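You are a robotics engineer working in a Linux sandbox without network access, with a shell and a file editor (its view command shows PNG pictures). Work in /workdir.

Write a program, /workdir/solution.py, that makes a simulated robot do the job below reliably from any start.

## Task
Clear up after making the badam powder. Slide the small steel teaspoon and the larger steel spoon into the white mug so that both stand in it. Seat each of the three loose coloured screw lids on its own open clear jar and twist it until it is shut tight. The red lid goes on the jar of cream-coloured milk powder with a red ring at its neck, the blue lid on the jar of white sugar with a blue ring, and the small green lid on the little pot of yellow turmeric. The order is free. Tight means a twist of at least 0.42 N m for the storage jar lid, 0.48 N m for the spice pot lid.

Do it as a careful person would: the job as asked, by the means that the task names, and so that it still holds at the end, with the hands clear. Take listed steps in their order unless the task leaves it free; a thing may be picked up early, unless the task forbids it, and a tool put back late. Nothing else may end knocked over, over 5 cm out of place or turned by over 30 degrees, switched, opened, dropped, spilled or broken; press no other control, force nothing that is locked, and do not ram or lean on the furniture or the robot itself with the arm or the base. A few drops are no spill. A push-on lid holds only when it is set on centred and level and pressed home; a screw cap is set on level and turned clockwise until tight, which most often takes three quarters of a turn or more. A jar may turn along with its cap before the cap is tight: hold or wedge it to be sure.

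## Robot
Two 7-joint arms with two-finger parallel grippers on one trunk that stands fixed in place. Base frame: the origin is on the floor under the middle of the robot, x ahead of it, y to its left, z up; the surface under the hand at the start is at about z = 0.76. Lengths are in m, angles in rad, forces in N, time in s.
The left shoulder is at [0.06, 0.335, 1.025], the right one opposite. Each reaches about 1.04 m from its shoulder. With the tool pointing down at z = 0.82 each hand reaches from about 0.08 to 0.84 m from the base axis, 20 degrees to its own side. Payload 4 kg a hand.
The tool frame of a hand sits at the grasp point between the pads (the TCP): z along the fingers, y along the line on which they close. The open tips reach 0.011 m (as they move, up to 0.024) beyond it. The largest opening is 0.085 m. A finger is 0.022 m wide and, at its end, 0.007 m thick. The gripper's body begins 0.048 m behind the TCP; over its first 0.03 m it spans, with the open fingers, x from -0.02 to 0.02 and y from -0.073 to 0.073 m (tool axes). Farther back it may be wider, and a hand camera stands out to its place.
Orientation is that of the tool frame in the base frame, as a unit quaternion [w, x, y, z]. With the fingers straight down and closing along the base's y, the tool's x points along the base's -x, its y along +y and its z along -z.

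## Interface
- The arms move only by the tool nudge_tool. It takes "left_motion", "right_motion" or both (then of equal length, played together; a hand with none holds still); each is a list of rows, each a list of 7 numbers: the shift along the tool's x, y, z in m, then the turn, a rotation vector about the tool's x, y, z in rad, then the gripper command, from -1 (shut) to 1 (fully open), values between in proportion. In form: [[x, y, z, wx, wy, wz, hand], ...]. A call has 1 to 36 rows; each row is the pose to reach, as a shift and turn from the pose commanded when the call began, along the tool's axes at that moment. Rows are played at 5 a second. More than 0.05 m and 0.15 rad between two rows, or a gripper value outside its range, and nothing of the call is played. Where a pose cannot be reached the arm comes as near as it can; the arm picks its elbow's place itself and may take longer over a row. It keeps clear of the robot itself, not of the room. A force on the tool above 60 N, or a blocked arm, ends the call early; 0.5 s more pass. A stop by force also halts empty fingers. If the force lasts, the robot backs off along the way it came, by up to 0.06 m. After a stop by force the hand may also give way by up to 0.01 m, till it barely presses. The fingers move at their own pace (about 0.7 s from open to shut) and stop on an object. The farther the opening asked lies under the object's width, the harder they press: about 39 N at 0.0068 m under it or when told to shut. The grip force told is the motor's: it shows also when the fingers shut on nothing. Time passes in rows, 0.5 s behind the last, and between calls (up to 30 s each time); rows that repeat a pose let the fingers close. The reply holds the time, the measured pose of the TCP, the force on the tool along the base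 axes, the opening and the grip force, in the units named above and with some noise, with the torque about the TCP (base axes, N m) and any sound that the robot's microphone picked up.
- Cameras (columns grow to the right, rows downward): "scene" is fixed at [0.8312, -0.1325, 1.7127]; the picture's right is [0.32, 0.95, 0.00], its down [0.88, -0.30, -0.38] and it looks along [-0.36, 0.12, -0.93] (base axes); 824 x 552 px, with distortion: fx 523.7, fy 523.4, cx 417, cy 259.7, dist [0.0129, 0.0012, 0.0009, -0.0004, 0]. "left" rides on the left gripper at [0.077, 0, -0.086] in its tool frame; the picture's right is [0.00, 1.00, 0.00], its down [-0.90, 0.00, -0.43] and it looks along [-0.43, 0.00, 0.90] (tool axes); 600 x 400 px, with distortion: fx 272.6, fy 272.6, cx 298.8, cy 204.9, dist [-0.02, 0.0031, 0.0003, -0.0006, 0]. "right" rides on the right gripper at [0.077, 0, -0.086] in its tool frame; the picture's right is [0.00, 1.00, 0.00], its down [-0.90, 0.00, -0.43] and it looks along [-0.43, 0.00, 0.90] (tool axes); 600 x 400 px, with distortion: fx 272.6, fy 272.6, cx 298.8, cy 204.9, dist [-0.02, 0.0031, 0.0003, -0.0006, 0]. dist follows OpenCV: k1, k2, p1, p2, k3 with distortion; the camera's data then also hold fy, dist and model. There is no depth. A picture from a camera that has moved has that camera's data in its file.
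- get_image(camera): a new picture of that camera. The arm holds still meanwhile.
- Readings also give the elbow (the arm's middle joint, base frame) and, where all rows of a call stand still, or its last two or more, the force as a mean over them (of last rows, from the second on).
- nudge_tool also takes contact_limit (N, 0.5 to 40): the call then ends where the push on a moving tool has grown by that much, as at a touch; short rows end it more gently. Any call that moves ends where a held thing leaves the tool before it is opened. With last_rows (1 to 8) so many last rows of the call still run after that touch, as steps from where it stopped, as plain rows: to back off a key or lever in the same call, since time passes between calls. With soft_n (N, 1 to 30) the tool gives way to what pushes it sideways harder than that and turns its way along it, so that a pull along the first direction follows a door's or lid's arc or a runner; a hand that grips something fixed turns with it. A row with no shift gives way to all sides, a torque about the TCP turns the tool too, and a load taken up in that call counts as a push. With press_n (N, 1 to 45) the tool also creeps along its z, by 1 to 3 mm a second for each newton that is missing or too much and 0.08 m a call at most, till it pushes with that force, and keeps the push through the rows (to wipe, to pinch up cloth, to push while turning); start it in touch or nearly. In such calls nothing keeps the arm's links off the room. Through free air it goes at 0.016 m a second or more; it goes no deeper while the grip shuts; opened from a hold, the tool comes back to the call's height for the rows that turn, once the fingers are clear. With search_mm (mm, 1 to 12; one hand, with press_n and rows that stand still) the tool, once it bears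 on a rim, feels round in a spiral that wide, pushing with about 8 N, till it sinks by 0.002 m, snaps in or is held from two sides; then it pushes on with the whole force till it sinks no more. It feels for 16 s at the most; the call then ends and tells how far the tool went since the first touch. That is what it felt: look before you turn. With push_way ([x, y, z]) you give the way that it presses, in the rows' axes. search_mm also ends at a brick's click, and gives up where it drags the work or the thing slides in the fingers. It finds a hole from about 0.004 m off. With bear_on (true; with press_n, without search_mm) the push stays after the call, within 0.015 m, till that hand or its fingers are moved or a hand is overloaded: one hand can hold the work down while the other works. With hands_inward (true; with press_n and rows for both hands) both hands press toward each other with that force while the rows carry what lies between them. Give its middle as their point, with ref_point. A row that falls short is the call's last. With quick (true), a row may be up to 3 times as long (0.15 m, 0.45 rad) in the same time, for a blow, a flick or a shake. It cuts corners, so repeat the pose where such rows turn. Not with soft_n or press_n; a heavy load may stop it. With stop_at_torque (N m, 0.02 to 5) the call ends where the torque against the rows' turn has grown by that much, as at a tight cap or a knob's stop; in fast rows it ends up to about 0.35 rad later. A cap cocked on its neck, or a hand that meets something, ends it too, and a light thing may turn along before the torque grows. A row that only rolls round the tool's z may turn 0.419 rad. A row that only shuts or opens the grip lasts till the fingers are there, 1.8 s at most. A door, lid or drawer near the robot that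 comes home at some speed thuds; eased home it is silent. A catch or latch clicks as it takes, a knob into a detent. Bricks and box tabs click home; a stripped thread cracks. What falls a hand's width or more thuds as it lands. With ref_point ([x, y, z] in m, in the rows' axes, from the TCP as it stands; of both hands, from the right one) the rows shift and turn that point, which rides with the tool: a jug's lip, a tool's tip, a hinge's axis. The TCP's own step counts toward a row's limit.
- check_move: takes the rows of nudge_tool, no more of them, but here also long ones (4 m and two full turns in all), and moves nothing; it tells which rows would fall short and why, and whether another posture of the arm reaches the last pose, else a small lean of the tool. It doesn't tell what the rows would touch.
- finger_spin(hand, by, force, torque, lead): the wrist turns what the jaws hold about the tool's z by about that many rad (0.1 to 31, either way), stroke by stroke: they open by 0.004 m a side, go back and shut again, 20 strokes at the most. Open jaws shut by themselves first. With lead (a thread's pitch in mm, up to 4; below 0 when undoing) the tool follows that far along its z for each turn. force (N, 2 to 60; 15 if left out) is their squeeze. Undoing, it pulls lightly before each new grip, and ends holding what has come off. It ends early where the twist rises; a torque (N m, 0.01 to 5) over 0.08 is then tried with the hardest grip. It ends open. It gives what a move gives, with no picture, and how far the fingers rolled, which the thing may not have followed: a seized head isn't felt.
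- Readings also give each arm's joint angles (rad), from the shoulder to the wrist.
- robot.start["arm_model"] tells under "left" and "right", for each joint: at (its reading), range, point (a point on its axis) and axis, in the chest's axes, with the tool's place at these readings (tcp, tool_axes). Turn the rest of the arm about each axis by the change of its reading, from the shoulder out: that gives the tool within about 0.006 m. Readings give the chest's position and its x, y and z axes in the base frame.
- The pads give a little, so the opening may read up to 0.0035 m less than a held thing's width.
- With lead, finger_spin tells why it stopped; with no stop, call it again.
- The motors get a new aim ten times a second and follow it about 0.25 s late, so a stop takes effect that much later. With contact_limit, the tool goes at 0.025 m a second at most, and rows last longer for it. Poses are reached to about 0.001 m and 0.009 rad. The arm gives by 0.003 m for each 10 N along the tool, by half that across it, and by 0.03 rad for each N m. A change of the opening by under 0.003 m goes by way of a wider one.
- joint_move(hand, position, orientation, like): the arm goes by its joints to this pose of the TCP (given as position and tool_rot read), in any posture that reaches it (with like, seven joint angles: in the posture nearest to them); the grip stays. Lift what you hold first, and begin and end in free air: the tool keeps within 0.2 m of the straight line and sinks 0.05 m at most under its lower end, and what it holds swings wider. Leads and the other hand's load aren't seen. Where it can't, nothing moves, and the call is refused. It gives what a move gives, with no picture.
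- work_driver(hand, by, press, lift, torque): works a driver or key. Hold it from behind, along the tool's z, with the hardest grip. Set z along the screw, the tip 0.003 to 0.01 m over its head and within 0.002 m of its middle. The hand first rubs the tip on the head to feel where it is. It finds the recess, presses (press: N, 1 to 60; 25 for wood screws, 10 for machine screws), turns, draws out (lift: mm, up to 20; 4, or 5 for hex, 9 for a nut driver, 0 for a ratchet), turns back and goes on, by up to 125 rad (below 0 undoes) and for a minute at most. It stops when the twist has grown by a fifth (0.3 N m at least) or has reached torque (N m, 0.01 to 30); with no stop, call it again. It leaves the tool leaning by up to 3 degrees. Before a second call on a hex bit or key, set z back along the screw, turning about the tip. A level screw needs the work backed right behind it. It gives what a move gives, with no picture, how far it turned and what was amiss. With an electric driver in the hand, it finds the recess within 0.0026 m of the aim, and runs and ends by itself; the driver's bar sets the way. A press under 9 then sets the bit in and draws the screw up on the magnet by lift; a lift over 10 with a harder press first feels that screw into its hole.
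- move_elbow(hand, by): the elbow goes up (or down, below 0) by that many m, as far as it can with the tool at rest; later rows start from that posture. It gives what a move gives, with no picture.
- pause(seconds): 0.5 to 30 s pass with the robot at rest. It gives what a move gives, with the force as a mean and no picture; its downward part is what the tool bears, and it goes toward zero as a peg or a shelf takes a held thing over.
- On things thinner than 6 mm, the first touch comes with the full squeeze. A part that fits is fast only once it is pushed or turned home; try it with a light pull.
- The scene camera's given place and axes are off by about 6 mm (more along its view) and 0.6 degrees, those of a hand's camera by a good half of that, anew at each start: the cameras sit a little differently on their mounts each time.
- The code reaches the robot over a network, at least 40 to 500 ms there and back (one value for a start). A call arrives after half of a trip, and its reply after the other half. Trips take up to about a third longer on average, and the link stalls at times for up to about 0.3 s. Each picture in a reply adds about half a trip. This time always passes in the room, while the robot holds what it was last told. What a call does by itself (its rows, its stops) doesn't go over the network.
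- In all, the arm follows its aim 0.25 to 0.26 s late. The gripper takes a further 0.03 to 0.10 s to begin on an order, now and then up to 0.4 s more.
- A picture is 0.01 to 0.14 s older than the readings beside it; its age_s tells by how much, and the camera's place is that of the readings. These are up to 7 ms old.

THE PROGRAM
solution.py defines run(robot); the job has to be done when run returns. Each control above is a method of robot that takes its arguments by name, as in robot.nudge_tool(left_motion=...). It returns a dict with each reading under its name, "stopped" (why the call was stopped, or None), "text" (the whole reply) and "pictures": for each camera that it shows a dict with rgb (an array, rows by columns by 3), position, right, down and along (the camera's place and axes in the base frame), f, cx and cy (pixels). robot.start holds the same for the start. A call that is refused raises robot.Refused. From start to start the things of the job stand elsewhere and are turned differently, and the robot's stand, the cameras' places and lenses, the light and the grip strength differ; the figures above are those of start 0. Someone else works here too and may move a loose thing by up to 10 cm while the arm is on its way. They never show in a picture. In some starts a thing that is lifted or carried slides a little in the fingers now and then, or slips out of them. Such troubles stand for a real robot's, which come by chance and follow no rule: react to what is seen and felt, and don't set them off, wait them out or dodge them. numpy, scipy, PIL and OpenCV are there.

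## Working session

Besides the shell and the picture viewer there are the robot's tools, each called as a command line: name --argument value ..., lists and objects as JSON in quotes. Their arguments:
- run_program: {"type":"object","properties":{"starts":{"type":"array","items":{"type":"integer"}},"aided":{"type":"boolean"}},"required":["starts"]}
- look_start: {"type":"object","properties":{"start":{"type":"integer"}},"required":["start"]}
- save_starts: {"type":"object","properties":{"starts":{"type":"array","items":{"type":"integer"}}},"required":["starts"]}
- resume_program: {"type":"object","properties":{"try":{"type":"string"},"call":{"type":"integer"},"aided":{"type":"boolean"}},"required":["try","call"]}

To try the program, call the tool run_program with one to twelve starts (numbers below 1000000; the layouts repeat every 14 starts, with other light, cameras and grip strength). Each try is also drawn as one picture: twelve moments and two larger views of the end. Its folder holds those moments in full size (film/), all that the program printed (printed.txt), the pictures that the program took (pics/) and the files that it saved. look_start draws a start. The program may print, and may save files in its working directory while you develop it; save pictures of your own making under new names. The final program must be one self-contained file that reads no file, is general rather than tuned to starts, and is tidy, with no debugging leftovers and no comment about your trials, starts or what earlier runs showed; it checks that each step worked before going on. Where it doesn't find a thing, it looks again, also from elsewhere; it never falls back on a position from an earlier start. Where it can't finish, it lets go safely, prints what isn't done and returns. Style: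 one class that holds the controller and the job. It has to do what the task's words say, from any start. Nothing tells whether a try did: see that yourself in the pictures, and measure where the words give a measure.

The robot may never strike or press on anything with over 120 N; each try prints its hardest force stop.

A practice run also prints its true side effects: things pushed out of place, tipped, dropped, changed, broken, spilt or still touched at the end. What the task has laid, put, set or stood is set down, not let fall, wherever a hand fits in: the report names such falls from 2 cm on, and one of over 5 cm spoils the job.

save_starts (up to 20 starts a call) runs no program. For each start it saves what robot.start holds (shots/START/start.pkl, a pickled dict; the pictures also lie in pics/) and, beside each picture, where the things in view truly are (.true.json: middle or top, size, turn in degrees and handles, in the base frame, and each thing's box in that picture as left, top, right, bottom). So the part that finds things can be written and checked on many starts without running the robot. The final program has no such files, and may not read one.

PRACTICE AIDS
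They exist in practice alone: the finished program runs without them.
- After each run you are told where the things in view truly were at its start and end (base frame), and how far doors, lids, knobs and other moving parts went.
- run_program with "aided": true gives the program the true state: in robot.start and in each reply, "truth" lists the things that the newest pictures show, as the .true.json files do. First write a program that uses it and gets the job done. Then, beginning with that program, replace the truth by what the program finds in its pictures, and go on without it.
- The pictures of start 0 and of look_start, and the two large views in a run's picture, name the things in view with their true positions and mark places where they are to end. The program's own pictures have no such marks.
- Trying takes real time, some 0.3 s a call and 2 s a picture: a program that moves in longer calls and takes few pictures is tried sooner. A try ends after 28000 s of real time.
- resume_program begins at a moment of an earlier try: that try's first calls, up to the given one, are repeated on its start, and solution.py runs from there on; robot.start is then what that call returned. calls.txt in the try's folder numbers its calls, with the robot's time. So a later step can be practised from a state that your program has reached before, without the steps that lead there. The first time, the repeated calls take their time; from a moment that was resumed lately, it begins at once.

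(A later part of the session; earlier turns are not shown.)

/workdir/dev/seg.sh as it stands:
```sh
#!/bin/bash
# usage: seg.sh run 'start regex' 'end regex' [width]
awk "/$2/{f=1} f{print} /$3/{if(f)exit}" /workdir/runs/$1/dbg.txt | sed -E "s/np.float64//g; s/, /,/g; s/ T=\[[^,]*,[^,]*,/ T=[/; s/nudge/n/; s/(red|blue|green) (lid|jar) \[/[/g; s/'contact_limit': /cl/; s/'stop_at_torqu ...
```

run_program --starts '[100,101,102,103,104,105,106,107,108,109,110,111]' --aided true

```text
start 100: the program ran to its end; ended at 493 s after 258 calls; force stops 0; side effects: none; picture: runs/023_start100/film.png
truly, at the start (base frame, m): teaspoon middle [0.386, -0.063, 0.767], turned -22.0 degrees; mug top [0.88, -0.057, 0.767], turned 21.0 degrees; spoon middle [0.43, 0.083, 0.769], turned 143.0 degrees; storage jar middle [0.62, -0.05, 0.821], turned -90.0 degrees; storage jar middle [0.63, 0.15, 0.821], turned -90.0 degrees; spice pot middle [0.676, -0.224, 0.804], turned -12.0 degrees; storage jar lid middle [0.48, 0.25, 0.767], turned -90.0 degrees; storage jar lid middle [0.45, -0.17, 0.767], turned -90.0 degrees; spice pot lid middle [0.5, -0.32, 0.767], turned -90.0 degrees
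truly, at the end (base frame, m): teaspoon middle [0.894, -0.074, 0.83], turned 176.0 degrees; mug top [0.88, -0.057, 0.767], turned 21.0 degrees; spoon middle [0.907, -0.064, 0.844], turned 152.0 degrees; storage jar middle [0.615, -0.042, 0.821], turned -97.0 degrees; storage jar middle [0.63, 0.154, 0.821], turned -85.0 degrees; spice pot middle [0.68, -0.216, 0.804], turned -14.0 degrees
truly, parts that move: kitchen scale tare button slides from 0 (shut) to 2 (open) mm: -0 at the start, -0 to -0 on the way, -0 at the end; dial turns from 0 (shut) to 355 (open) degrees: 0 at the start, 0 to 0 on the way, 0 at the end; mixer speed dial turns from 0 (shut) to 120 (open) degrees: 0 at the start, 0 to 0 on the way, 0 at the end; mixer pulse button slides from 0 (shut) to 4 (open) mm: -0 at the start, -0 to -0 on the way, -0 at the end; mixer motor coupler turns from 0 (shut) to 360 (open) degrees: -0 at the start, -0 to -0 on the way, -0 at the end

start 101: the program ran to its end; ended at 639 s after 281 calls; force stops 0; side effects: none; picture: runs/023_start101/film.png
truly, at the start (base frame, m): teaspoon middle [0.378, 0.178, 0.767], turned -135.0 degrees; mug top [0.862, 0.039, 0.767], turned 120.0 degrees; spoon middle [0.356, 0.368, 0.769], turned -87.0 degrees; storage jar middle [0.62, 0.0, 0.821], turned -90.0 degrees; storage jar middle [0.63, 0.2, 0.821], turned -90.0 degrees; spice pot middle [0.586, -0.149, 0.804], turned -52.0 degrees; storage jar lid middle [0.48, 0.3, 0.767], turned -90.0 degrees; storage jar lid middle [0.45, -0.12, 0.767], turned -90.0 degrees; spice pot lid middle [0.5, -0.27, 0.767], turned -90.0 degrees; big grinder jar lid middle [0.671, -0.346, 0.78], turned -70.0 degrees
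truly, at the end (base frame, m): teaspoon middle [0.876, 0.018, 0.831], turned -176.0 degrees; mug top [0.862, 0.039, 0.767], turned 120.0 degrees; spoon middle [0.888, 0.034, 0.843], turned 174.0 degrees; storage jar middle [0.616, 0.008, 0.821], turned -98.0 degrees; storage jar middle [0.628, 0.2, 0.821], turned -87.0 degrees; spice pot middle [0.588, -0.144, 0.804], turned -59.0 degrees; storage jar lid middle [0.628, 0.2, 0.879], turned 14.0 degrees
truly, parts that move: dial turns from 0 (shut) to 355 (open) degrees: 0 at the start, 0 to 0 on the way, 0 at the end; kitchen scale tare button slides from 0 (shut) to 2 (open) mm: -0 at the start, -0 to -0 on the way, -0 at the end; mixer speed dial turns from 0 (shut) to 120 (open) degrees: 0 at the start, 0 to 0 on the way, 0 at the end; mixer pulse button slides from 0 (shut) to 4 (open) mm: -0 at the start, -0 to -0 on the way, -0 at the end

start 102: the program ran to its end; ended at 563 s after 287 calls; force stops 0; side effects: none; picture: runs/023_start102/film.png
truly, at the start (base frame, m): teaspoon middle [0.467, 0.057, 0.767], turned 133.0 degrees; mug top [0.94, 0.107, 0.767], turned 147.0 degrees; spoon middle [0.5, 0.15, 0.769], turned 0.0 degrees; storage jar middle [0.67, 0.0, 0.821], turned -90.0 degrees; storage jar middle [0.68, 0.2, 0.821], turned -90.0 degrees; spice pot middle [0.604, -0.156, 0.804], turned -129.0 degrees; storage jar lid middle [0.5, -0.12, 0.767], turned -90.0 degrees; spice pot lid middle [0.55, -0.27, 0.767], turned -90.0 degrees; storage jar lid middle [0.53, 0.3, 0.767], turned -90.0 degrees
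truly, at the end (base frame, m): teaspoon middle [0.946, 0.093, 0.826], turned 163.0 degrees; mug top [0.94, 0.107, 0.767], turned 147.0 degrees; spoon middle [0.97, 0.107, 0.845], turned 159.0 degrees; storage jar middle [0.664, 0.014, 0.821], turned -91.0 degrees; storage jar middle [0.679, 0.205, 0.821], turned -88.0 degrees; spice pot middle [0.608, -0.152, 0.804], turned -132.0 degrees
truly, parts that move: kitchen scale tare button slides from 0 (shut) to 2 (open) mm: -0 at the start, -0 to -0 on the way, -0 at the end; dial turns from 0 (shut) to 355 (open) degrees: 0 at the start, 0 to 0 on the way, 0 at the end; mixer speed dial turns from 0 (shut) to 120 (open) degrees: 0 at the start, 0 to 0 on the way, 0 at the end

start 103: the program ran to its end; ended at 535 s after 291 calls; force stops 0; side effects: none; picture: runs/023_start103/film.png
truly, at the start (base frame, m): teaspoon middle [0.447, 0.034, 0.767], turned -179.0 degrees; mug top [0.93, 0.022, 0.767], turned -120.0 degrees; spoon middle [0.514, 0.182, 0.769], turned 176.0 degrees; storage jar middle [0.67, 0.0, 0.821], turned -90.0 degrees; storage jar middle [0.68, 0.2, 0.821], turned -90.0 degrees; spice pot middle [0.738, -0.188, 0.804], turned -9.0 degrees; storage jar lid middle [0.5, -0.12, 0.767], turned -90.0 degrees; spice pot lid middle [0.55, -0.27, 0.767], turned -90.0 degrees; storage jar lid middle [0.53, 0.3, 0.767], turned -90.0 degrees; big grinder jar lid middle [0.721, -0.346, 0.78], turned -70.0 degrees
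truly, at the end (base frame, m): teaspoon middle [0.944, 0.007, 0.83], turned 169.0 degrees; mug top [0.93, 0.022, 0.767], turned -120.0 degrees; spoon middle [0.959, 0.021, 0.845], turned 161.0 degrees; storage jar middle [0.67, 0.002, 0.821], turned -91.0 degrees; storage jar middle [0.673, 0.203, 0.821], turned -84.0 degrees; spice pot middle [0.742, -0.179, 0.804], turned -15.0 degrees
truly, parts that move: kitchen scale tare button slides from 0 (shut) to 2 (open) mm: -0 at the start, -0 to -0 on the way, -0 at the end; dial turns from 0 (shut) to 355 (open) degrees: 0 at the start, 0 to 0 on the way, 0 at the end; mixer speed dial turns from 0 (shut) to 120 (open) degrees: 0 at the start, 0 to 0 on the way, 0 at the end; mixer pulse button slides from 0 (shut) to 4 (open) mm: -0 at the start, -0 to -0 on the way, -0 at the end; mixer motor coupler turns from 0 (shut) to 360 (open) degrees: -0 at the start, -0 to -0 on the way, -0 at the end
While clearing the hands: the right hand stopped short: None.
Setback: the right hand stopped short: None.
While clearing the hands: the right hand stopped short: None.
While clearing the hands: the right hand stopped short: None.
Setback: the right hand stopped short: None.
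While clearing the hands: the right hand stopped short: None.
Setback: the right hand stopped short: None.
While clearing the hands: the right hand stopped short: None.
Setback: the right hand stopped short: None.

start 104: the program ran to its end; ended at 1234 s after 627 calls; force stops 2, the hardest at 66 N; side effects: sugar jar tipped; sugar jar was pushed out of place; turmeric pot was pushed out of place; sugar jar was dropped, not set down; picture: runs/023_start104/film.png
truly, at the start (base frame, m): teaspoon middle [0.414, 0.022, 0.767], turned 117.0 degrees; mug top [0.927, 0.244, 0.767], turned -78.0 degrees; spoon middle [0.383, 0.276, 0.769], turned 81.0 degrees; storage jar middle [0.62, 0.0, 0.821], turned -90.0 degrees; storage jar middle [0.63, 0.2, 0.821], turned -90.0 degrees; spice pot middle [0.558, -0.171, 0.804], turned 162.0 degrees; storage jar lid middle [0.45, -0.12, 0.767], turned -90.0 degrees; storage jar lid middle [0.48, 0.3, 0.767], turned -90.0 degrees; spice pot lid middle [0.5, -0.27, 0.767], turned -90.0 degrees
truly, at the end (base frame, m): teaspoon middle [0.94, 0.228, 0.829], turned -168.0 degrees; mug top [0.927, 0.244, 0.767], turned -78.0 degrees; spoon middle [0.955, 0.242, 0.843], turned 162.0 degrees; storage jar middle [0.618, 0.005, 0.821], turned -89.0 degrees; storage jar middle [0.496, -0.103, 0.805], turned -138.0 degrees; spice pot middle [0.595, -0.212, 0.804], turned 171.0 degrees; spice pot lid middle [0.595, -0.212, 0.847], turned -86.0 degrees; dial middle [0.67, -0.525, 0.808], turned to 0.0 degrees (shut 0.0, open 355.0)
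truly, parts that move: dial turns from 0 (shut) to 355 (open) degrees: 0 at the start, 0 to 0 on the way, 0 at the end; kitchen scale tare button slides from 0 (shut) to 2 (open) mm: -0 at the start, -0 to -0 on the way, -0 at the end; mixer speed dial turns from 0 (shut) to 120 (open) degrees: 0 at the start, 0 to 0 on the way, 0 at the end; mixer motor coupler turns from 0 (shut) to 360 (open) degrees: -0 at the start, -0 to -0 on the way, -0 at the end; mixer pulse button slides from 0 (shut) to 4 (open) mm: -0 at the start, -0 to -0 on the way, -0 at the end; mixer seat pin slides from 0 (shut) to 3 (open) mm: -0 at the start, -0 to -0 on the way, -0 at the end; big grinder jar lid pin slides from 0 (shut) to 3 (open) mm: -0 at the start, -0 to -0 on the way, -0 at the end
Setback: the blue jar is not to be seen where it was.
While clearing the hands: the left hand stopped short: stopped in row 11 (left hand): the force on the tool passed its limit at 60 N (the readings are from after the stop); the commanded pose is now the measured one.
Setback: the left hand stopped short: stopped in row 3 (left hand): the force on the tool passed its limit at 66 N (the readings are from after the stop); the commanded pose is now the measured one.
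Setback: the blue jar is nowhere to be seen.
Setback: the left hand stopped short: None.
Setback: the blue jar is nowhere to be seen.
Setback: the left hand stopped short: None.
While clearing the hands: the left hand stopped short: None.
Setback: the blue jar is nowhere to be seen.
Setback: the left hand stopped short: None.
While clearing the hands: the left hand stopped short: None.
Setback: the blue jar is nowhere to be seen.
Setback: the left hand stopped short: stopped in row 9 (left hand): the arm was blocked (hand on something outside); the commanded pose is now the measured one.
Setback: the blue jar is nowhere to be seen.
Setback: the left hand stopped short: None.
While clearing the hands: the left hand stopped short: None.
Setback: the blue jar is nowhere to be seen.
Setback: the left hand stopped short: None.
While clearing the hands: the left hand stopped short: None.
Not done: the blue lid is not tight.
Not done: the green lid is not tight.

start 105: the program ran to its end; ended at 496 s after 254 calls; force stops 0; side effects: none; picture: runs/023_start105/film.png
truly, at the start (base frame, m): teaspoon middle [0.469, 0.084, 0.767], turned 106.0 degrees; mug top [0.906, 0.189, 0.767], turned 154.0 degrees; spoon middle [0.5, 0.2, 0.769], turned 0.0 degrees; storage jar middle [0.67, 0.05, 0.821], turned -90.0 degrees; storage jar middle [0.68, 0.25, 0.821], turned -90.0 degrees; spice pot middle [0.662, -0.135, 0.804], turned 25.0 degrees; storage jar lid middle [0.53, 0.35, 0.767], turned -90.0 degrees; storage jar lid middle [0.5, -0.07, 0.767], turned -90.0 degrees; spice pot lid middle [0.55, -0.22, 0.767], turned -90.0 degrees; big grinder jar lid middle [0.721, -0.296, 0.78], turned -70.0 degrees
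truly, at the end (base frame, m): teaspoon middle [0.922, 0.176, 0.83], turned 180.0 degrees; mug top [0.906, 0.189, 0.767], turned 154.0 degrees; spoon middle [0.936, 0.192, 0.845], turned 167.0 degrees; storage jar middle [0.671, 0.054, 0.821], turned -88.0 degrees; storage jar middle [0.677, 0.253, 0.821], turned -85.0 degrees; spice pot middle [0.665, -0.129, 0.804], turned 23.0 degrees
truly, parts that move: kitchen scale tare button slides from 0 (shut) to 2 (open) mm: -0 at the start, -0 to -0 on the way, -0 at the end; dial turns from 0 (shut) to 355 (open) degrees: 0 at the start, 0 to 0 on the way, 0 at the end; mixer speed dial turns from 0 (shut) to 120 (open) degrees: 0 at the start, 0 to 0 on the way, 0 at the end

start 106: the program ran to its end; ended at 545 s after 281 calls; force stops 0; side effects: none; picture: runs/023_start106/film.png
truly, at the start (base frame, m): teaspoon middle [0.414, 0.218, 0.767], turned -175.0 degrees; mug top [0.838, 0.169, 0.767], turned 152.0 degrees; spoon middle [0.385, 0.051, 0.769], turned -49.0 degrees; storage jar middle [0.62, 0.0, 0.821], turned -90.0 degrees; storage jar middle [0.63, 0.2, 0.821], turned -90.0 degrees; spice pot middle [0.559, -0.173, 0.804], turned 162.0 degrees; storage jar lid middle [0.45, -0.12, 0.767], turned -90.0 degrees; spice pot lid middle [0.5, -0.27, 0.767], turned -90.0 degrees; storage jar lid middle [0.48, 0.3, 0.767], turned -90.0 degrees; big grinder jar lid middle [0.671, -0.346, 0.78], turned -70.0 degrees
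truly, at the end (base frame, m): teaspoon middle [0.848, 0.161, 0.825], turned -176.0 degrees; mug top [0.838, 0.168, 0.767], turned 153.0 degrees; spoon middle [0.874, 0.168, 0.853], turned 158.0 degrees; storage jar middle [0.619, 0.003, 0.821], turned -90.0 degrees; storage jar middle [0.633, 0.203, 0.821], turned -86.0 degrees; spice pot middle [0.558, -0.168, 0.804], turned 158.0 degrees; spice pot lid middle [0.558, -0.168, 0.844], turned 9.0 degrees; storage jar lid middle [0.633, 0.203, 0.879], turned 15.0 degrees; dial middle [0.67, -0.525, 0.808], turned to 0.0 degrees (shut 0.0, open 355.0)
truly, parts that move: dial turns from 0 (shut) to 355 (open) degrees: 0 at the start, 0 to 0 on the way, 0 at the end; kitchen scale tare button slides from 0 (shut) to 2 (open) mm: -0 at the start, -0 to -0 on the way, -0 at the end; mixer speed dial turns from 0 (shut) to 120 (open) degrees: 0 at the start, 0 to 0 on the way, 0 at the end
Setback: the left hand stopped short: stopped in row 1 (left hand): the held thing left the tool; the commanded pose is now the measured one.

start 107: the program ran to its end; ended at 538 s after 266 calls; force stops 0; side effects: none; picture: runs/023_start107/film.png
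truly, at the start (base frame, m): teaspoon middle [0.534, -0.008, 0.767], turned -75.0 degrees; mug top [0.809, 0.028, 0.767], turned -121.0 degrees; spoon middle [0.524, 0.139, 0.769], turned -21.0 degrees; storage jar middle [0.67, -0.05, 0.821], turned -90.0 degrees; storage jar middle [0.68, 0.15, 0.821], turned -90.0 degrees; spice pot middle [0.725, -0.226, 0.804], turned -126.0 degrees; storage jar lid middle [0.53, 0.25, 0.767], turned -90.0 degrees; storage jar lid middle [0.5, -0.17, 0.767], turned -90.0 degrees; spice pot lid middle [0.55, -0.32, 0.767], turned -90.0 degrees
truly, at the end (base frame, m): teaspoon middle [0.817, 0.008, 0.829], turned 171.0 degrees; mug top [0.809, 0.028, 0.767], turned -121.0 degrees; spoon middle [0.836, 0.048, 0.848], turned -157.0 degrees; storage jar middle [0.667, -0.044, 0.821], turned -92.0 degrees; storage jar middle [0.684, 0.155, 0.821], turned -93.0 degrees; spice pot middle [0.729, -0.217, 0.804], turned -131.0 degrees
truly, parts that move: kitchen scale tare button slides from 0 (shut) to 2 (open) mm: -0 at the start, -0 to -0 on the way, -0 at the end; mixer speed dial turns from 0 (shut) to 120 (open) degrees: 0 at the start, 0 to 0 on the way, 0 at the end; mixer pulse button slides from 0 (shut) to 4 (open) mm: -0 at the start, -0 to -0 on the way, -0 at the end; dial turns from 0 (shut) to 355 (open) degrees: 0 at the start, 0 to 0 on the way, 0 at the end

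start 108: the program ran to its end; ended at 514 s after 252 calls; force stops 0; side effects: none; picture: runs/023_start108/film.png
truly, at the start (base frame, m): teaspoon middle [0.516, 0.042, 0.767], turned -16.0 degrees; mug top [0.914, 0.176, 0.767], turned 131.0 degrees; spoon middle [0.461, 0.149, 0.769], turned 6.0 degrees; storage jar middle [0.67, 0.05, 0.821], turned -90.0 degrees; storage jar middle [0.68, 0.25, 0.821], turned -90.0 degrees; spice pot middle [0.723, -0.146, 0.804], turned 101.0 degrees; storage jar lid middle [0.53, 0.35, 0.767], turned -90.0 degrees; storage jar lid middle [0.5, -0.07, 0.767], turned -90.0 degrees; spice pot lid middle [0.55, -0.22, 0.767], turned -90.0 degrees; big grinder jar lid middle [0.721, -0.296, 0.78], turned -70.0 degrees
truly, at the end (base frame, m): teaspoon middle [0.469, 0.013, 0.767], turned -18.0 degrees; mug top [0.914, 0.176, 0.767], turned 131.0 degrees; spoon middle [0.461, 0.149, 0.769], turned 6.0 degrees; storage jar middle [0.671, 0.053, 0.821], turned -90.0 degrees; storage jar middle [0.68, 0.257, 0.821], turned -85.0 degrees; spice pot middle [0.725, -0.14, 0.804], turned 97.0 degrees
truly, parts that move: kitchen scale tare button slides from 0 (shut) to 2 (open) mm: -0 at the start, -0 to -0 on the way, -0 at the end; dial turns from 0 (shut) to 355 (open) degrees: 0 at the start, 0 to 0 on the way, 0 at the end
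Setback: no way was found to handle the teaspoon.
Setback: no way was found to handle the spoon.
Setback: no way was found to handle the teaspoon.
Setback: no way was found to handle the spoon.
Setback: no way was found to handle the teaspoon.
Setback: no way was found to handle the spoon.
Setback: no way was found to handle the teaspoon.
Setback: no way was found to handle the spoon.
Setback: no way was found to handle the teaspoon.
Setback: no way was found to handle the spoon.
Setback: no way was found to handle the teaspoon.
Setback: no way was found to handle the spoon.
Setback: no way was found to handle the teaspoon.
Setback: no way was found to handle the spoon.
Not done: the teaspoon is not in the mug.
Not done: the spoon is not in the mug.

start 109: the program ran to its end; ended at 501 s after 259 calls; force stops 0; side effects: none; picture: runs/023_start109/film.png
truly, at the start (base frame, m): teaspoon middle [0.414, 0.007, 0.767], turned 23.0 degrees; mug top [0.735, 0.179, 0.767], turned -75.0 degrees; spoon middle [0.411, 0.103, 0.769], turned 176.0 degrees; storage jar middle [0.62, 0.0, 0.821], turned -90.0 degrees; storage jar middle [0.63, 0.2, 0.821], turned -90.0 degrees; spice pot middle [0.678, -0.183, 0.804], turned -56.0 degrees; storage jar lid middle [0.48, 0.3, 0.767], turned -90.0 degrees; storage jar lid middle [0.45, -0.12, 0.767], turned -90.0 degrees; spice pot lid middle [0.5, -0.27, 0.767], turned -90.0 degrees; mug middle [0.74, 0.162, 0.807], turned -75.0 degrees; big grinder jar lid middle [0.671, -0.346, 0.78], turned -70.0 degrees
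truly, at the end (base frame, m): teaspoon middle [0.745, 0.196, 0.828], turned -70.0 degrees; mug top [0.735, 0.179, 0.767], turned -75.0 degrees; spoon middle [0.753, 0.199, 0.843], turned -140.0 degrees; storage jar middle [0.616, 0.008, 0.821], turned -85.0 degrees; storage jar middle [0.629, 0.204, 0.821], turned -85.0 degrees; spice pot middle [0.683, -0.173, 0.804], turned -58.0 degrees; storage jar lid middle [0.629, 0.204, 0.879], turned 13.0 degrees; dial middle [0.67, -0.525, 0.808], turned to 0.0 degrees (shut 0.0, open 355.0)
truly, parts that move: dial turns from 0 (shut) to 355 (open) degrees: 0 at the start, 0 to 0 on the way, 0 at the end; mixer speed dial turns from 0 (shut) to 120 (open) degrees: 0 at the start, 0 to 0 on the way, 0 at the end; kitchen scale tare button slides from 0 (shut) to 2 (open) mm: -0 at the start, -0 to -0 on the way, -0 at the end; mixer pulse button slides from 0 (shut) to 4 (open) mm: -0 at the start, -0 to -0 on the way, -0 at the end

start 110: the program ran to its end; ended at 632 s after 332 calls; force stops 0; side effects: turmeric pot was pushed out of place; picture: runs/023_start110/film.png
truly, at the start (base frame, m): teaspoon middle [0.552, 0.059, 0.767], turned 89.0 degrees; mug top [0.899, 0.042, 0.767], turned 16.0 degrees; spoon middle [0.529, 0.171, 0.769], turned 2.0 degrees; storage jar middle [0.72, 0.05, 0.821], turned -90.0 degrees; storage jar middle [0.73, 0.25, 0.821], turned -90.0 degrees; spice pot middle [0.784, -0.147, 0.804], turned -2.0 degrees; spice pot lid middle [0.6, -0.22, 0.767], turned -90.0 degrees; storage jar lid middle [0.55, -0.07, 0.767], turned -90.0 degrees; storage jar lid middle [0.58, 0.35, 0.767], turned -90.0 degrees; big grinder jar lid middle [0.771, -0.296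, 0.78], turned -70.0 degrees; dial middle [0.77, -0.475, 0.808], turned to 0.0 degrees (shut 0.0, open 355.0)
truly, at the end (base frame, m): teaspoon middle [0.907, 0.025, 0.827], turned 168.0 degrees; mug top [0.899, 0.042, 0.767], turned 16.0 degrees; spoon middle [0.928, 0.035, 0.845], turned 146.0 degrees; storage jar middle [0.724, 0.051, 0.821], turned -90.0 degrees; storage jar middle [0.727, 0.253, 0.821], turned -87.0 degrees; spice pot middle [0.822, -0.104, 0.804], turned -2.0 degrees
truly, parts that move: dial turns from 0 (shut) to 355 (open) degrees: 0 at the start, 0 to 0 on the way, 0 at the end; kitchen scale tare button slides from 0 (shut) to 2 (open) mm: -0 at the start, -0 to -0 on the way, -0 at the end; mixer speed dial turns from 0 (shut) to 120 (open) degrees: 0 at the start, 0 to 0 on the way, 0 at the end; mixer pulse button slides from 0 (shut) to 4 (open) mm: -0 at the start, -0 to -0 on the way, -0 at the end
Setback: the right hand stopped short: stopped in row 7 (right hand): the held thing left the tool; the commanded pose is now the measured one.
Setback: the right hand stopped short: None.
While clearing the hands: the right hand stopped short: None.
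While clearing the hands: the right hand stopped short: None.
Setback: the right arm stopped on its way: stopped (right hand): the held thing left the tool; the commanded pose is now the measured one.
Setback: no way was found to handle the green lid.
Setback: no way was found to handle the green lid.
Setback: no way was found to handle the green lid.
Setback: no way was found to handle the green lid.
Setback: no way was found to handle the green lid.
Not done: the green lid is not tight.

start 111: the program ran to its end; ended at 494 s after 254 calls; force stops 0; side effects: none; picture: runs/023_start111/film.png
truly, at the start (base frame, m): teaspoon middle [0.429, -0.019, 0.767], turned -60.0 degrees; mug top [0.981, 0.165, 0.767], turned 144.0 degrees; spoon middle [0.453, 0.14, 0.769], turned -168.0 degrees; storage jar middle [0.67, -0.05, 0.821], turned -90.0 degrees; storage jar middle [0.68, 0.15, 0.821], turned -90.0 degrees; spice pot middle [0.745, -0.233, 0.804], turned -127.0 degrees; storage jar lid middle [0.5, -0.17, 0.767], turned -90.0 degrees; spice pot lid middle [0.55, -0.32, 0.767], turned -90.0 degrees; storage jar lid middle [0.53, 0.25, 0.767], turned -90.0 degrees; big grinder jar lid middle [0.721, -0.396, 0.78], turned -70.0 degrees
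truly, at the end (base frame, m): teaspoon middle [0.999, 0.155, 0.829], turned -176.0 degrees; mug top [0.981, 0.165, 0.767], turned 144.0 degrees; spoon middle [1.01, 0.171, 0.845], turned 170.0 degrees; storage jar middle [0.665, -0.045, 0.821], turned -93.0 degrees; storage jar middle [0.678, 0.153, 0.821], turned -86.0 degrees; spice pot middle [0.746, -0.224, 0.804], turned -134.0 degrees
truly, parts that move: kitchen scale tare button slides from 0 (shut) to 2 (open) mm: -0 at the start, -0 to -0 on the way, -0 at the end; dial turns from 0 (shut) to 355 (open) degrees: 0 at the start, 0 to 0 on the way, 0 at the end; mixer speed dial turns from 0 (shut) to 120 (open) degrees: 0 at the start, 0 to 0 on the way, 0 at the end; mixer pulse button slides from 0 (shut) to 4 (open) mm: -0 at the start, -0 to -0 on the way, -0 at the end
```

```bash
cd /workdir; python3 dev/summ.py 023 | grep -v "PRINT Setback: no way\|nowhere" | cut -c1-200 | head -90; dev/seg.sh 023_start104 '=== jar blue' 'limit at 66' 230 | head -60
```

```text
===== 023_start100 cpu 30.310780312
  red    maxT [0.45, 0.47, 0.57] rel 95 jarturn -7 lid [0.615, -0.042, 0.879] t0
  blue   maxT [0.5, 0.51, 0.62] rel 98 jarturn 5 lid [0.63, 0.154, 0.879] t0
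  green  maxT [0.55, 0.61, 0.65] rel 23 jarturn -2 lid [0.68, -0.216, 0.844] t0
===== 023_start101 cpu 32.91602605
  red    maxT [0.53, 0.54, 0.58] rel 101 jarturn -8 lid [0.616, 0.008, 0.879] t0
  blue   maxT [0.48, 0.51, 0.59] rel 101 jarturn 3 lid [0.628, 0.2, 0.879] t0
  green  maxT [0.47, 0.58, 0.62] rel 63 jarturn -7 lid [0.587, -0.144, 0.844] t0
===== 023_start102 cpu 33.254309432
  red    maxT [0.38, 0.48, 0.59] rel 102 jarturn -1 lid [0.664, 0.014, 0.879] t0
  blue   maxT [0.44, 0.54, 0.6] rel 101 jarturn 2 lid [0.679, 0.205, 0.879] t0
  green  maxT [0.47, 0.59, 0.66] rel 143 jarturn -3 lid [0.608, -0.152, 0.844] t0
===== 023_start103 cpu 38.658836212
  red    maxT [0.55, 0.55, 0.65] rel 101 jarturn -1 lid [0.67, 0.002, 0.879] t0
    PRINT While clearing the hands: the right hand stopped short: None.
    PRINT Setback: the right hand stopped short: None.
    PRINT While clearing the hands: the right hand stopped short: None.
  blue   maxT [0.56, 0.57, 0.65] rel 101 jarturn 6 lid [0.673, 0.203, 0.879] t0
  green  maxT [0.54, 0.58, 0.64] rel 23 jarturn -6 lid [0.742, -0.179, 0.844] t0
    PRINT While clearing the hands: the right hand stopped short: None.
    PRINT Setback: the right hand stopped short: None.
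    PRINT While clearing the hands: the right hand stopped short: None.
    PRINT Setback: the right hand stopped short: None.
    PRINT While clearing the hands: the right hand stopped short: None.
    PRINT Setback: the right hand stopped short: None.
===== 023_start104 cpu 97.245800589
  red    maxT [0.53, 0.54, 0.63] rel 95 jarturn 1 lid [0.618, 0.005, 0.879] t0
    PRINT Setback: the blue jar is not to be seen where it was.
    [112] 215.9 nudge l p=[0.4835 0.2999 0.8745] y=1.12 pi=0.01 o=0.0793 g=21.9  | blue lid [0.483, 0.298, 0.882] y-90.0 t0 | blue jar [0.483, 0.298, 0.822] y-90.0 t0 STOP stopped in row 11 (left hand
    PRINT While clearing the hands: the left hand stopped short: stopped in row 11 (left hand): the force on the tool passed its limit at 60 N (the readings are from after the stop); the commanded pos
    [136] 269.6 nudge l p=[ 0.439  -0.0213  0.9516] y=-1.06 pi=-0.00 o=0.0853 g=0.0  | teaspoon [0.407, 0.064, 0.767] y108.0 t18 | mug [0.927, 0.244, 0.767] y-78.0 t0 heard: thud
    [267] 500.0 nudge l p=[ 0.5178 -0.1236  0.8456] y=-0.80 pi=1.25 o=0.0689 g=5.2  | green lid [0.574, -0.184, 0.849] y-90.0 t9 | green jar [0.576, -0.191, 0.807] y168.0 t9 STOP stopped in row 3 (lef
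    PRINT Setback: the left hand stopped short: stopped in row 3 (left hand): the force on the tool passed its limit at 66 N (the readings are from after the stop); the commanded pose is now the measu
    PRINT Setback: the left hand stopped short: None.
    PRINT Setback: the left hand stopped short: None.
    PRINT While clearing the hands: the left hand stopped short: None.
    PRINT Setback: the left hand stopped short: None.
    PRINT While clearing the hands: the left hand stopped short: None.
    [492] 953.7 nudge l p=[ 0.543  -0.1572  0.8728] y=-0.79 pi=1.28 o=0.068 g=0.0  | green lid [0.593, -0.212, 0.847] y-86.0 t0 | green jar [0.593, -0.212, 0.804] y172.0 t0 STOP stopped in row 9 (left
    PRINT Setback: the left hand stopped short: stopped in row 9 (left hand): the arm was blocked (hand on something outside); the commanded pose is now the measured one.
    PRINT Setback: the left hand stopped short: None.
    PRINT While clearing the hands: the left hand stopped short: None.
    PRINT Setback: the left hand stopped short: None.
    PRINT While clearing the hands: the left hand stopped short: None.
    PRINT Not done: the blue lid is not tight.
    PRINT Not done: the green lid is not tight.
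===== 023_start105 cpu 28.496503948
  red    maxT [0.56, 0.56, 0.61] rel 99 jarturn 2 lid [0.671, 0.054, 0.879] t0
  blue   maxT [0.43, 0.57, 0.58] rel 102 jarturn 5 lid [0.677, 0.253, 0.879] t0
  green  maxT [0.44, 0.56, 0.63] rel 346 jarturn -2 lid [0.665, -0.129, 0.844] t0
===== 023_start106 cpu 32.588237105
  red    maxT [0.54, 0.56, 0.61] rel 101 jarturn 0 lid [0.619, 0.003, 0.879] t0
  blue   maxT [0.57, 0.57, 0.58] rel 101 jarturn 4 lid [0.633, 0.203, 0.879] t0
    [195] 365.7 nudge l p=[0.3543 0.0854 0.7841] y=2.30 pi=-0.00 o=0.0116 g=4.5  | spoon [0.385, 0.051, 0.769] y-49.0 t0 | mug [0.838, 0.168, 0.767] y153.0 t0 STOP stopped in row 1 (left hand): the he
    PRINT Setback: the left hand stopped short: stopped in row 1 (left hand): the held thing left the tool; the commanded pose is now the measured one.
  green  maxT [0.46, 0.57, 0.63] rel 211 jarturn -4 lid [0.558, -0.168, 0.844] t0
===== 023_start107 cpu 30.14046703
  red    maxT [0.5, 0.52, 0.62] rel 101 jarturn -2 lid [0.667, -0.044, 0.879] t0
  blue   maxT [0.54, 0.56, 0.63] rel 99 jarturn -3 lid [0.684, 0.155, 0.879] t0
  green  maxT [0.52, 0.53, 0.62] rel 139 jarturn -5 lid [0.729, -0.217, 0.844] t0
===== 023_start108 cpu 66.759768003
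  red    maxT [0.49, 0.51, 0.61] rel 100 jarturn 0 lid [0.671, 0.053, 0.879] t0
  blue   maxT [0.5, 0.54, 0.56] rel 101 jarturn 5 lid [0.68, 0.257, 0.879] t0
  green  maxT [0.58, 0.59, 0.66] rel 270 jarturn -4 lid [0.725, -0.14, 0.844] t0
    PRINT Not done: the teaspoon is not in the mug.
    PRINT Not done: the spoon is not in the mug.
===== 023_start109 cpu 30.86025843
  red    maxT [0.45, 0.47, 0.6] rel 102 jarturn 5 lid [0.616, 0.008, 0.879] t0
  blue   maxT [0.52, 0.64, 0.65] rel 98 jarturn 5 lid [0.629, 0.204, 0.879] t0
  green  maxT [0.41, 0.58, 0.65] rel 67 jarturn -2 lid [0.683, -0.173, 0.844] t0
===== 023_start110 cpu 66.459259749
  red    maxT [0.56, 0.64, 0.65] rel 102 jarturn 0 lid [0.724, 0.051, 0.879] t0
  blue   maxT [0.6, 0.61, 0.66] rel 101 jarturn 3 lid [0.727, 0.253, 0.879] t0
    [246] 468.6 nudge r p=[ 0.5966 -0.2219  0.9304] y=0.90 pi=0.20 o=0.0 g=26.7  | green lid [0.548, -0.106, 0.767] y150.0 t180 in[  27. -111.  172.] | green jar [0.784, -0.147, 0.804] y-2.0 t0 STOP s
    PRINT Setback: the right hand stopped short: stopped in row 7 (right hand): the held thing left the tool; the commanded pose is now the measured one.
    PRINT Setback: the right hand stopped short: None.
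    PRINT While clearing the hands: the right hand stopped short: None.
    PRINT While clearing the hands: the right hand stopped short: None.
    [324] 598.9 joint r p=[ 0.45   -0.1003  1.0602] y=-0.00 pi=0.45 o=0.0 g=25.0  dq=0.04 | green lid [0.444, -0.098, 0.767] y87.0 t0 | green jar [0.822, -0.104, 0.804] y-2.0 t0 STOP stopped (right ha
    PRINT Setback: the right arm stopped on its way: stopped (right hand): the held thing left the tool; the commanded pose is now the measured one.
    PRINT Not done: the green lid is not tight.
===== 023_start111 cpu 30.155379273
  red    maxT [0.39, 0.55, 0.57] rel 102 jarturn -3 lid [0.665, -0.045, 0.879] t0
  blue   maxT [0.53, 0.54, 0.57] rel 101 jarturn 4 lid [0.678, 0.153, 0.879] t0
  green  maxT [0.43, 0.57, 0.64] rel 138 jarturn -7 lid [0.746, -0.224, 0.844] t0
=== jar blue
[91] 187.9 joint l p=[.4807 .2989 .9904] y=1.13 pi=-.00 F=[-1.1,.3,.6] T=[.0] o=.0853 g=.1 dq=.03 | [.48,.3,.767] y-90 t0 | [.63,.2,.821] y-90 t0
[92] 189.4 n l p=[.4807 .2998 .9035] y=1.13 pi=.00 F=[.3,.5,.4] T=[-.02] o=.0853 g=.0 | [.48,.3,.767] y-90 t0 | [.63,.2,.821] y-90 t0
[93] picture left
 spot blue lid .13 err [ .3 -.2] scores [1. 1.]
[94] 191.2 n l p=[.48 .3008 .8182] y=1.13 pi=.00 F=[-.5,.3,-.3] T=[.03] o=.0853 g=.0 | [.48,.3,.767] y-90 t0 | [.63,.2,.821] y-90 t0
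[95] picture left
 spot blue lid .13 err [ .6 -.2] scores [1. 1.]
 plan {'cost': (.0),'yaw': (1.129),'pitch': (.0),'sweep': (2.7),'gap': (.023)} left
[96] 192.8 n l p=[.4806 .3009 .7929] y=1.13 pi=.00 F=[.6,.3,.5] T=[.04] o=.0853 g=.1 | [.48,.3,.767] y-90 t0 | [.63,.2,.821] y-90 t0
[97] 194.3 n l p=[.4804 .3011 .7734] y=1.13 pi=.00 F=[-1.0,.8,.0] T=[.01] o=.0853 g=.0 {cl3} | [.48,.3,.767] y-90 t0 | [.63,.2,.821] y-90 t0
[98] 195.8 n l p=[.4802 .3011 .7734] y=1.13 pi=.00 F=[-.1,-.2,-.8] T=[.0] o=.0793 g=21.8 | [.48,.3,.768] y-90 t0 | [.63,.2,.821] y-90 t0
[99] 197.8 n l p=[.48 .301 .9211] y=1.13 pi=.00 F=[-.2,-.7,-.9] T=[.0] o=.0793 g=22.0 | [.479,.3,.915] y-90 t0 in[-1. -. 6.] | [.63,.2,.821] y-90 t0
[100] 198.6 n l p=[.4803 .301 .9208] y=1.13 pi=.00 F=[-.1,.2,-1.2] T=[-.02] o=.0793 g=22.0 | [.48,.3,.915] y-90 t0 in[-1. . 6.] | [.63,.2,.821] y-90 t0
[101] 201.2 n l p=[.5994 .1349 .9208] y=1.13 pi=.00 F=[-.2,-.1,.9] T=[.03] o=.0793 g=21.4 | [.599,.134,.915] y-90 t0 in[-1. . 6.] | [.63,.2,.821] y-90 t0
[102] picture left
 spot blue jar .13 err [-.2 -.4] scores [.72 .82]
[103] picture left
 held [-2.6 .6 .2] .013 [.97] top [.5988 .1323 .9206] err [-.2 -1.7 -1.9]
[104] 203.2 n l p=[.6269 .1954 .9157] y=1.13 pi=.23 F=[-.4,.1,-.3] T=[.0] o=.0793 g=21.8 | [.627,.196,.91] y-89 t13 in[-1. -. 6.] | [.63,.2,.821] y-90 t0
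[105] 204.5 n l p=[.6264 .1942 .9178] y=1.13 pi=.23 F=[.1,-.1,-.6] T=[.02] o=.0793 g=22.1 | [.627,.194,.912] y-89 t13 in[-1. 1. 6.] | [.63,.2,.821] y-90 t0
[106] 208.9 n l p=[.6315 .2052 .8963] y=1.13 pi=.02 F=[.3,-.4,1.5] T=[.03] o=.0793 g=21.2 | [.631,.204,.89] y-90 t0 in[-1. . 6.] | [.631,.203,.822] y-89 t0
[107] 209.9 n l p=[.6316 .2057 .8941] y=1.13 pi=.02 F=[.2,-.3,-1.4] T=[.0] o=.0793 g=22.0 {cl3} | [.631,.205,.888] y-90 t0 in[-1. -. 6.] | [.632,.205,.828] y-89 t0 stop
[108] picture left
 held [-. .7 .3] .067 [.92] top [.6322 .2054 .8938] err [ 1.2 .4 -2.7]
[109] 211.2 n l p=[.6315 .2058 .9233] y=1.13 pi=.01 F=[.0,-.1,-2.6] T=[.01] o=.0793 g=21.4 | [.631,.205,.918] y-90 t0 in[-1. -. 5.] | [.631,.205,.857] y-90 t0
[110] 213.0 n l p=[.5987 .1336 .9241] y=1.12 pi=.00 F=[.4,-1.0,-.9] T=[.04] o=.0793 g=22.1 | [.598,.132,.918] y-90 t1 in[-2. . 6.] | [.598,.132,.858] y-90 t1
[111] picture left
 spot blue jar .13 err NONE scores [.02]
PRINT Setback: the blue jar is not to be seen where it was.
[112] 215.9 n l p=[.4835 .2999 .8745] y=1.12 pi=.01 F=[.8,.8,.0] T=[.03] o=.0793 g=21.9 | [.483,.298,.882] y-90 t0 | [.483,.298,.822] y-90 t0 STOP stopped in row 11 (left hand): the force on the tool passed its limit at 60 N (the 
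PRINT While clearing the hands: the left hand stopped short: stopped in row 11 (left hand): the force on the tool passed its limit at 60 N (the readings are from after the stop); the commanded pose is now the measured one.
[113] 217.1 n l p=[.4844 .2999 .9142] y=1.12 pi=.01 F=[-.1,-1.1,-1.9] T=[-.01] o=.0793 g=21.4 | [.483,.298,.922] y-90 t0 | [.484,.298,.861] y-90 t0
[114] 218.1 n l p=[.4822 .2991 .991 ] y=1.12 pi=.01 F=[.4,.1,-1.3] T=[.01] o=.0792 g=21.5 | [.481,.297,.998] y-90 t0 | [.482,.297,.938] y-90 t0
[115] 224.2 joint l p=[.3147 .4419 1.0604] y=.01 pi=.25 F=[-.3,-.2,-2.4] T=[.02] o=.0792 g=21.3 dq=.06 | [.311,.442,1.067] y-153 t14 | [.325,.442,1.008] y-153 t14
[116] picture scene
 spot red ring .03 err NONE scores [.02]
 spot red top .03 err [1. .3] scores [1. 1.]
 spot blue ring .03 err NONE scores [.01]
 spot blue top .03 err NONE scores [.06]
 spot green ring .03 err [.8 .3] scores [.99 1. ]
 spot red jar .13 err [1. .3] scores [1. 1.]
 spot blue jar .13 err NONE scores [-.01]
 spot blue jar .45 err NONE scores [.09]
 spot green jar .13 err [.8 .3] scores [.99 1. ]
 spot blue lid .45 err NONE scores [.45]
 spot green lid .13 err [ .5 -.3] scores [1. 1.]
 spot mug .13 err [-.4 .4] scores [1. 1.]
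 spot teaspoon .13 err [ 1. -.] a2 scores [.66 .38 .72]
 spot spoon .13 err [ . -1.] a-0 scores [.56 .32 .65]
[117] 231.4 joint l p=[.4499 .0998 1.0602] y=.00 pi=.45 F=[-.3,.2,-2.2] T=[.04] o=.0792 g=21.3 dq=.12 | [.445,.1,1.066] y-152 t25 | [.471,.1,1.011] y-152 t25
[118] picture left
 spot blue jar .13 err NONE scores [.01]
 spot blue jar .25 err NONE scores [.01]
 spot blue lid .25 err NONE scores [.38]
[119] 235.1 joint l p=[.4499 .3197 1.0602] y=.00 pi=.44 F=[-.2,-.3,-2.1] T=[.04] o=.0792 g=21.5 dq=.01 | [.445,.32,1.066] y-152 t25 | [.47,.32,1.011] y-152 t25
[120] picture left
 spot blue jar .13 err NONE scores [.02]
 spot blue jar .25 err NONE scores [.01]
 spot blue lid .25 err NONE scores [.36]
```

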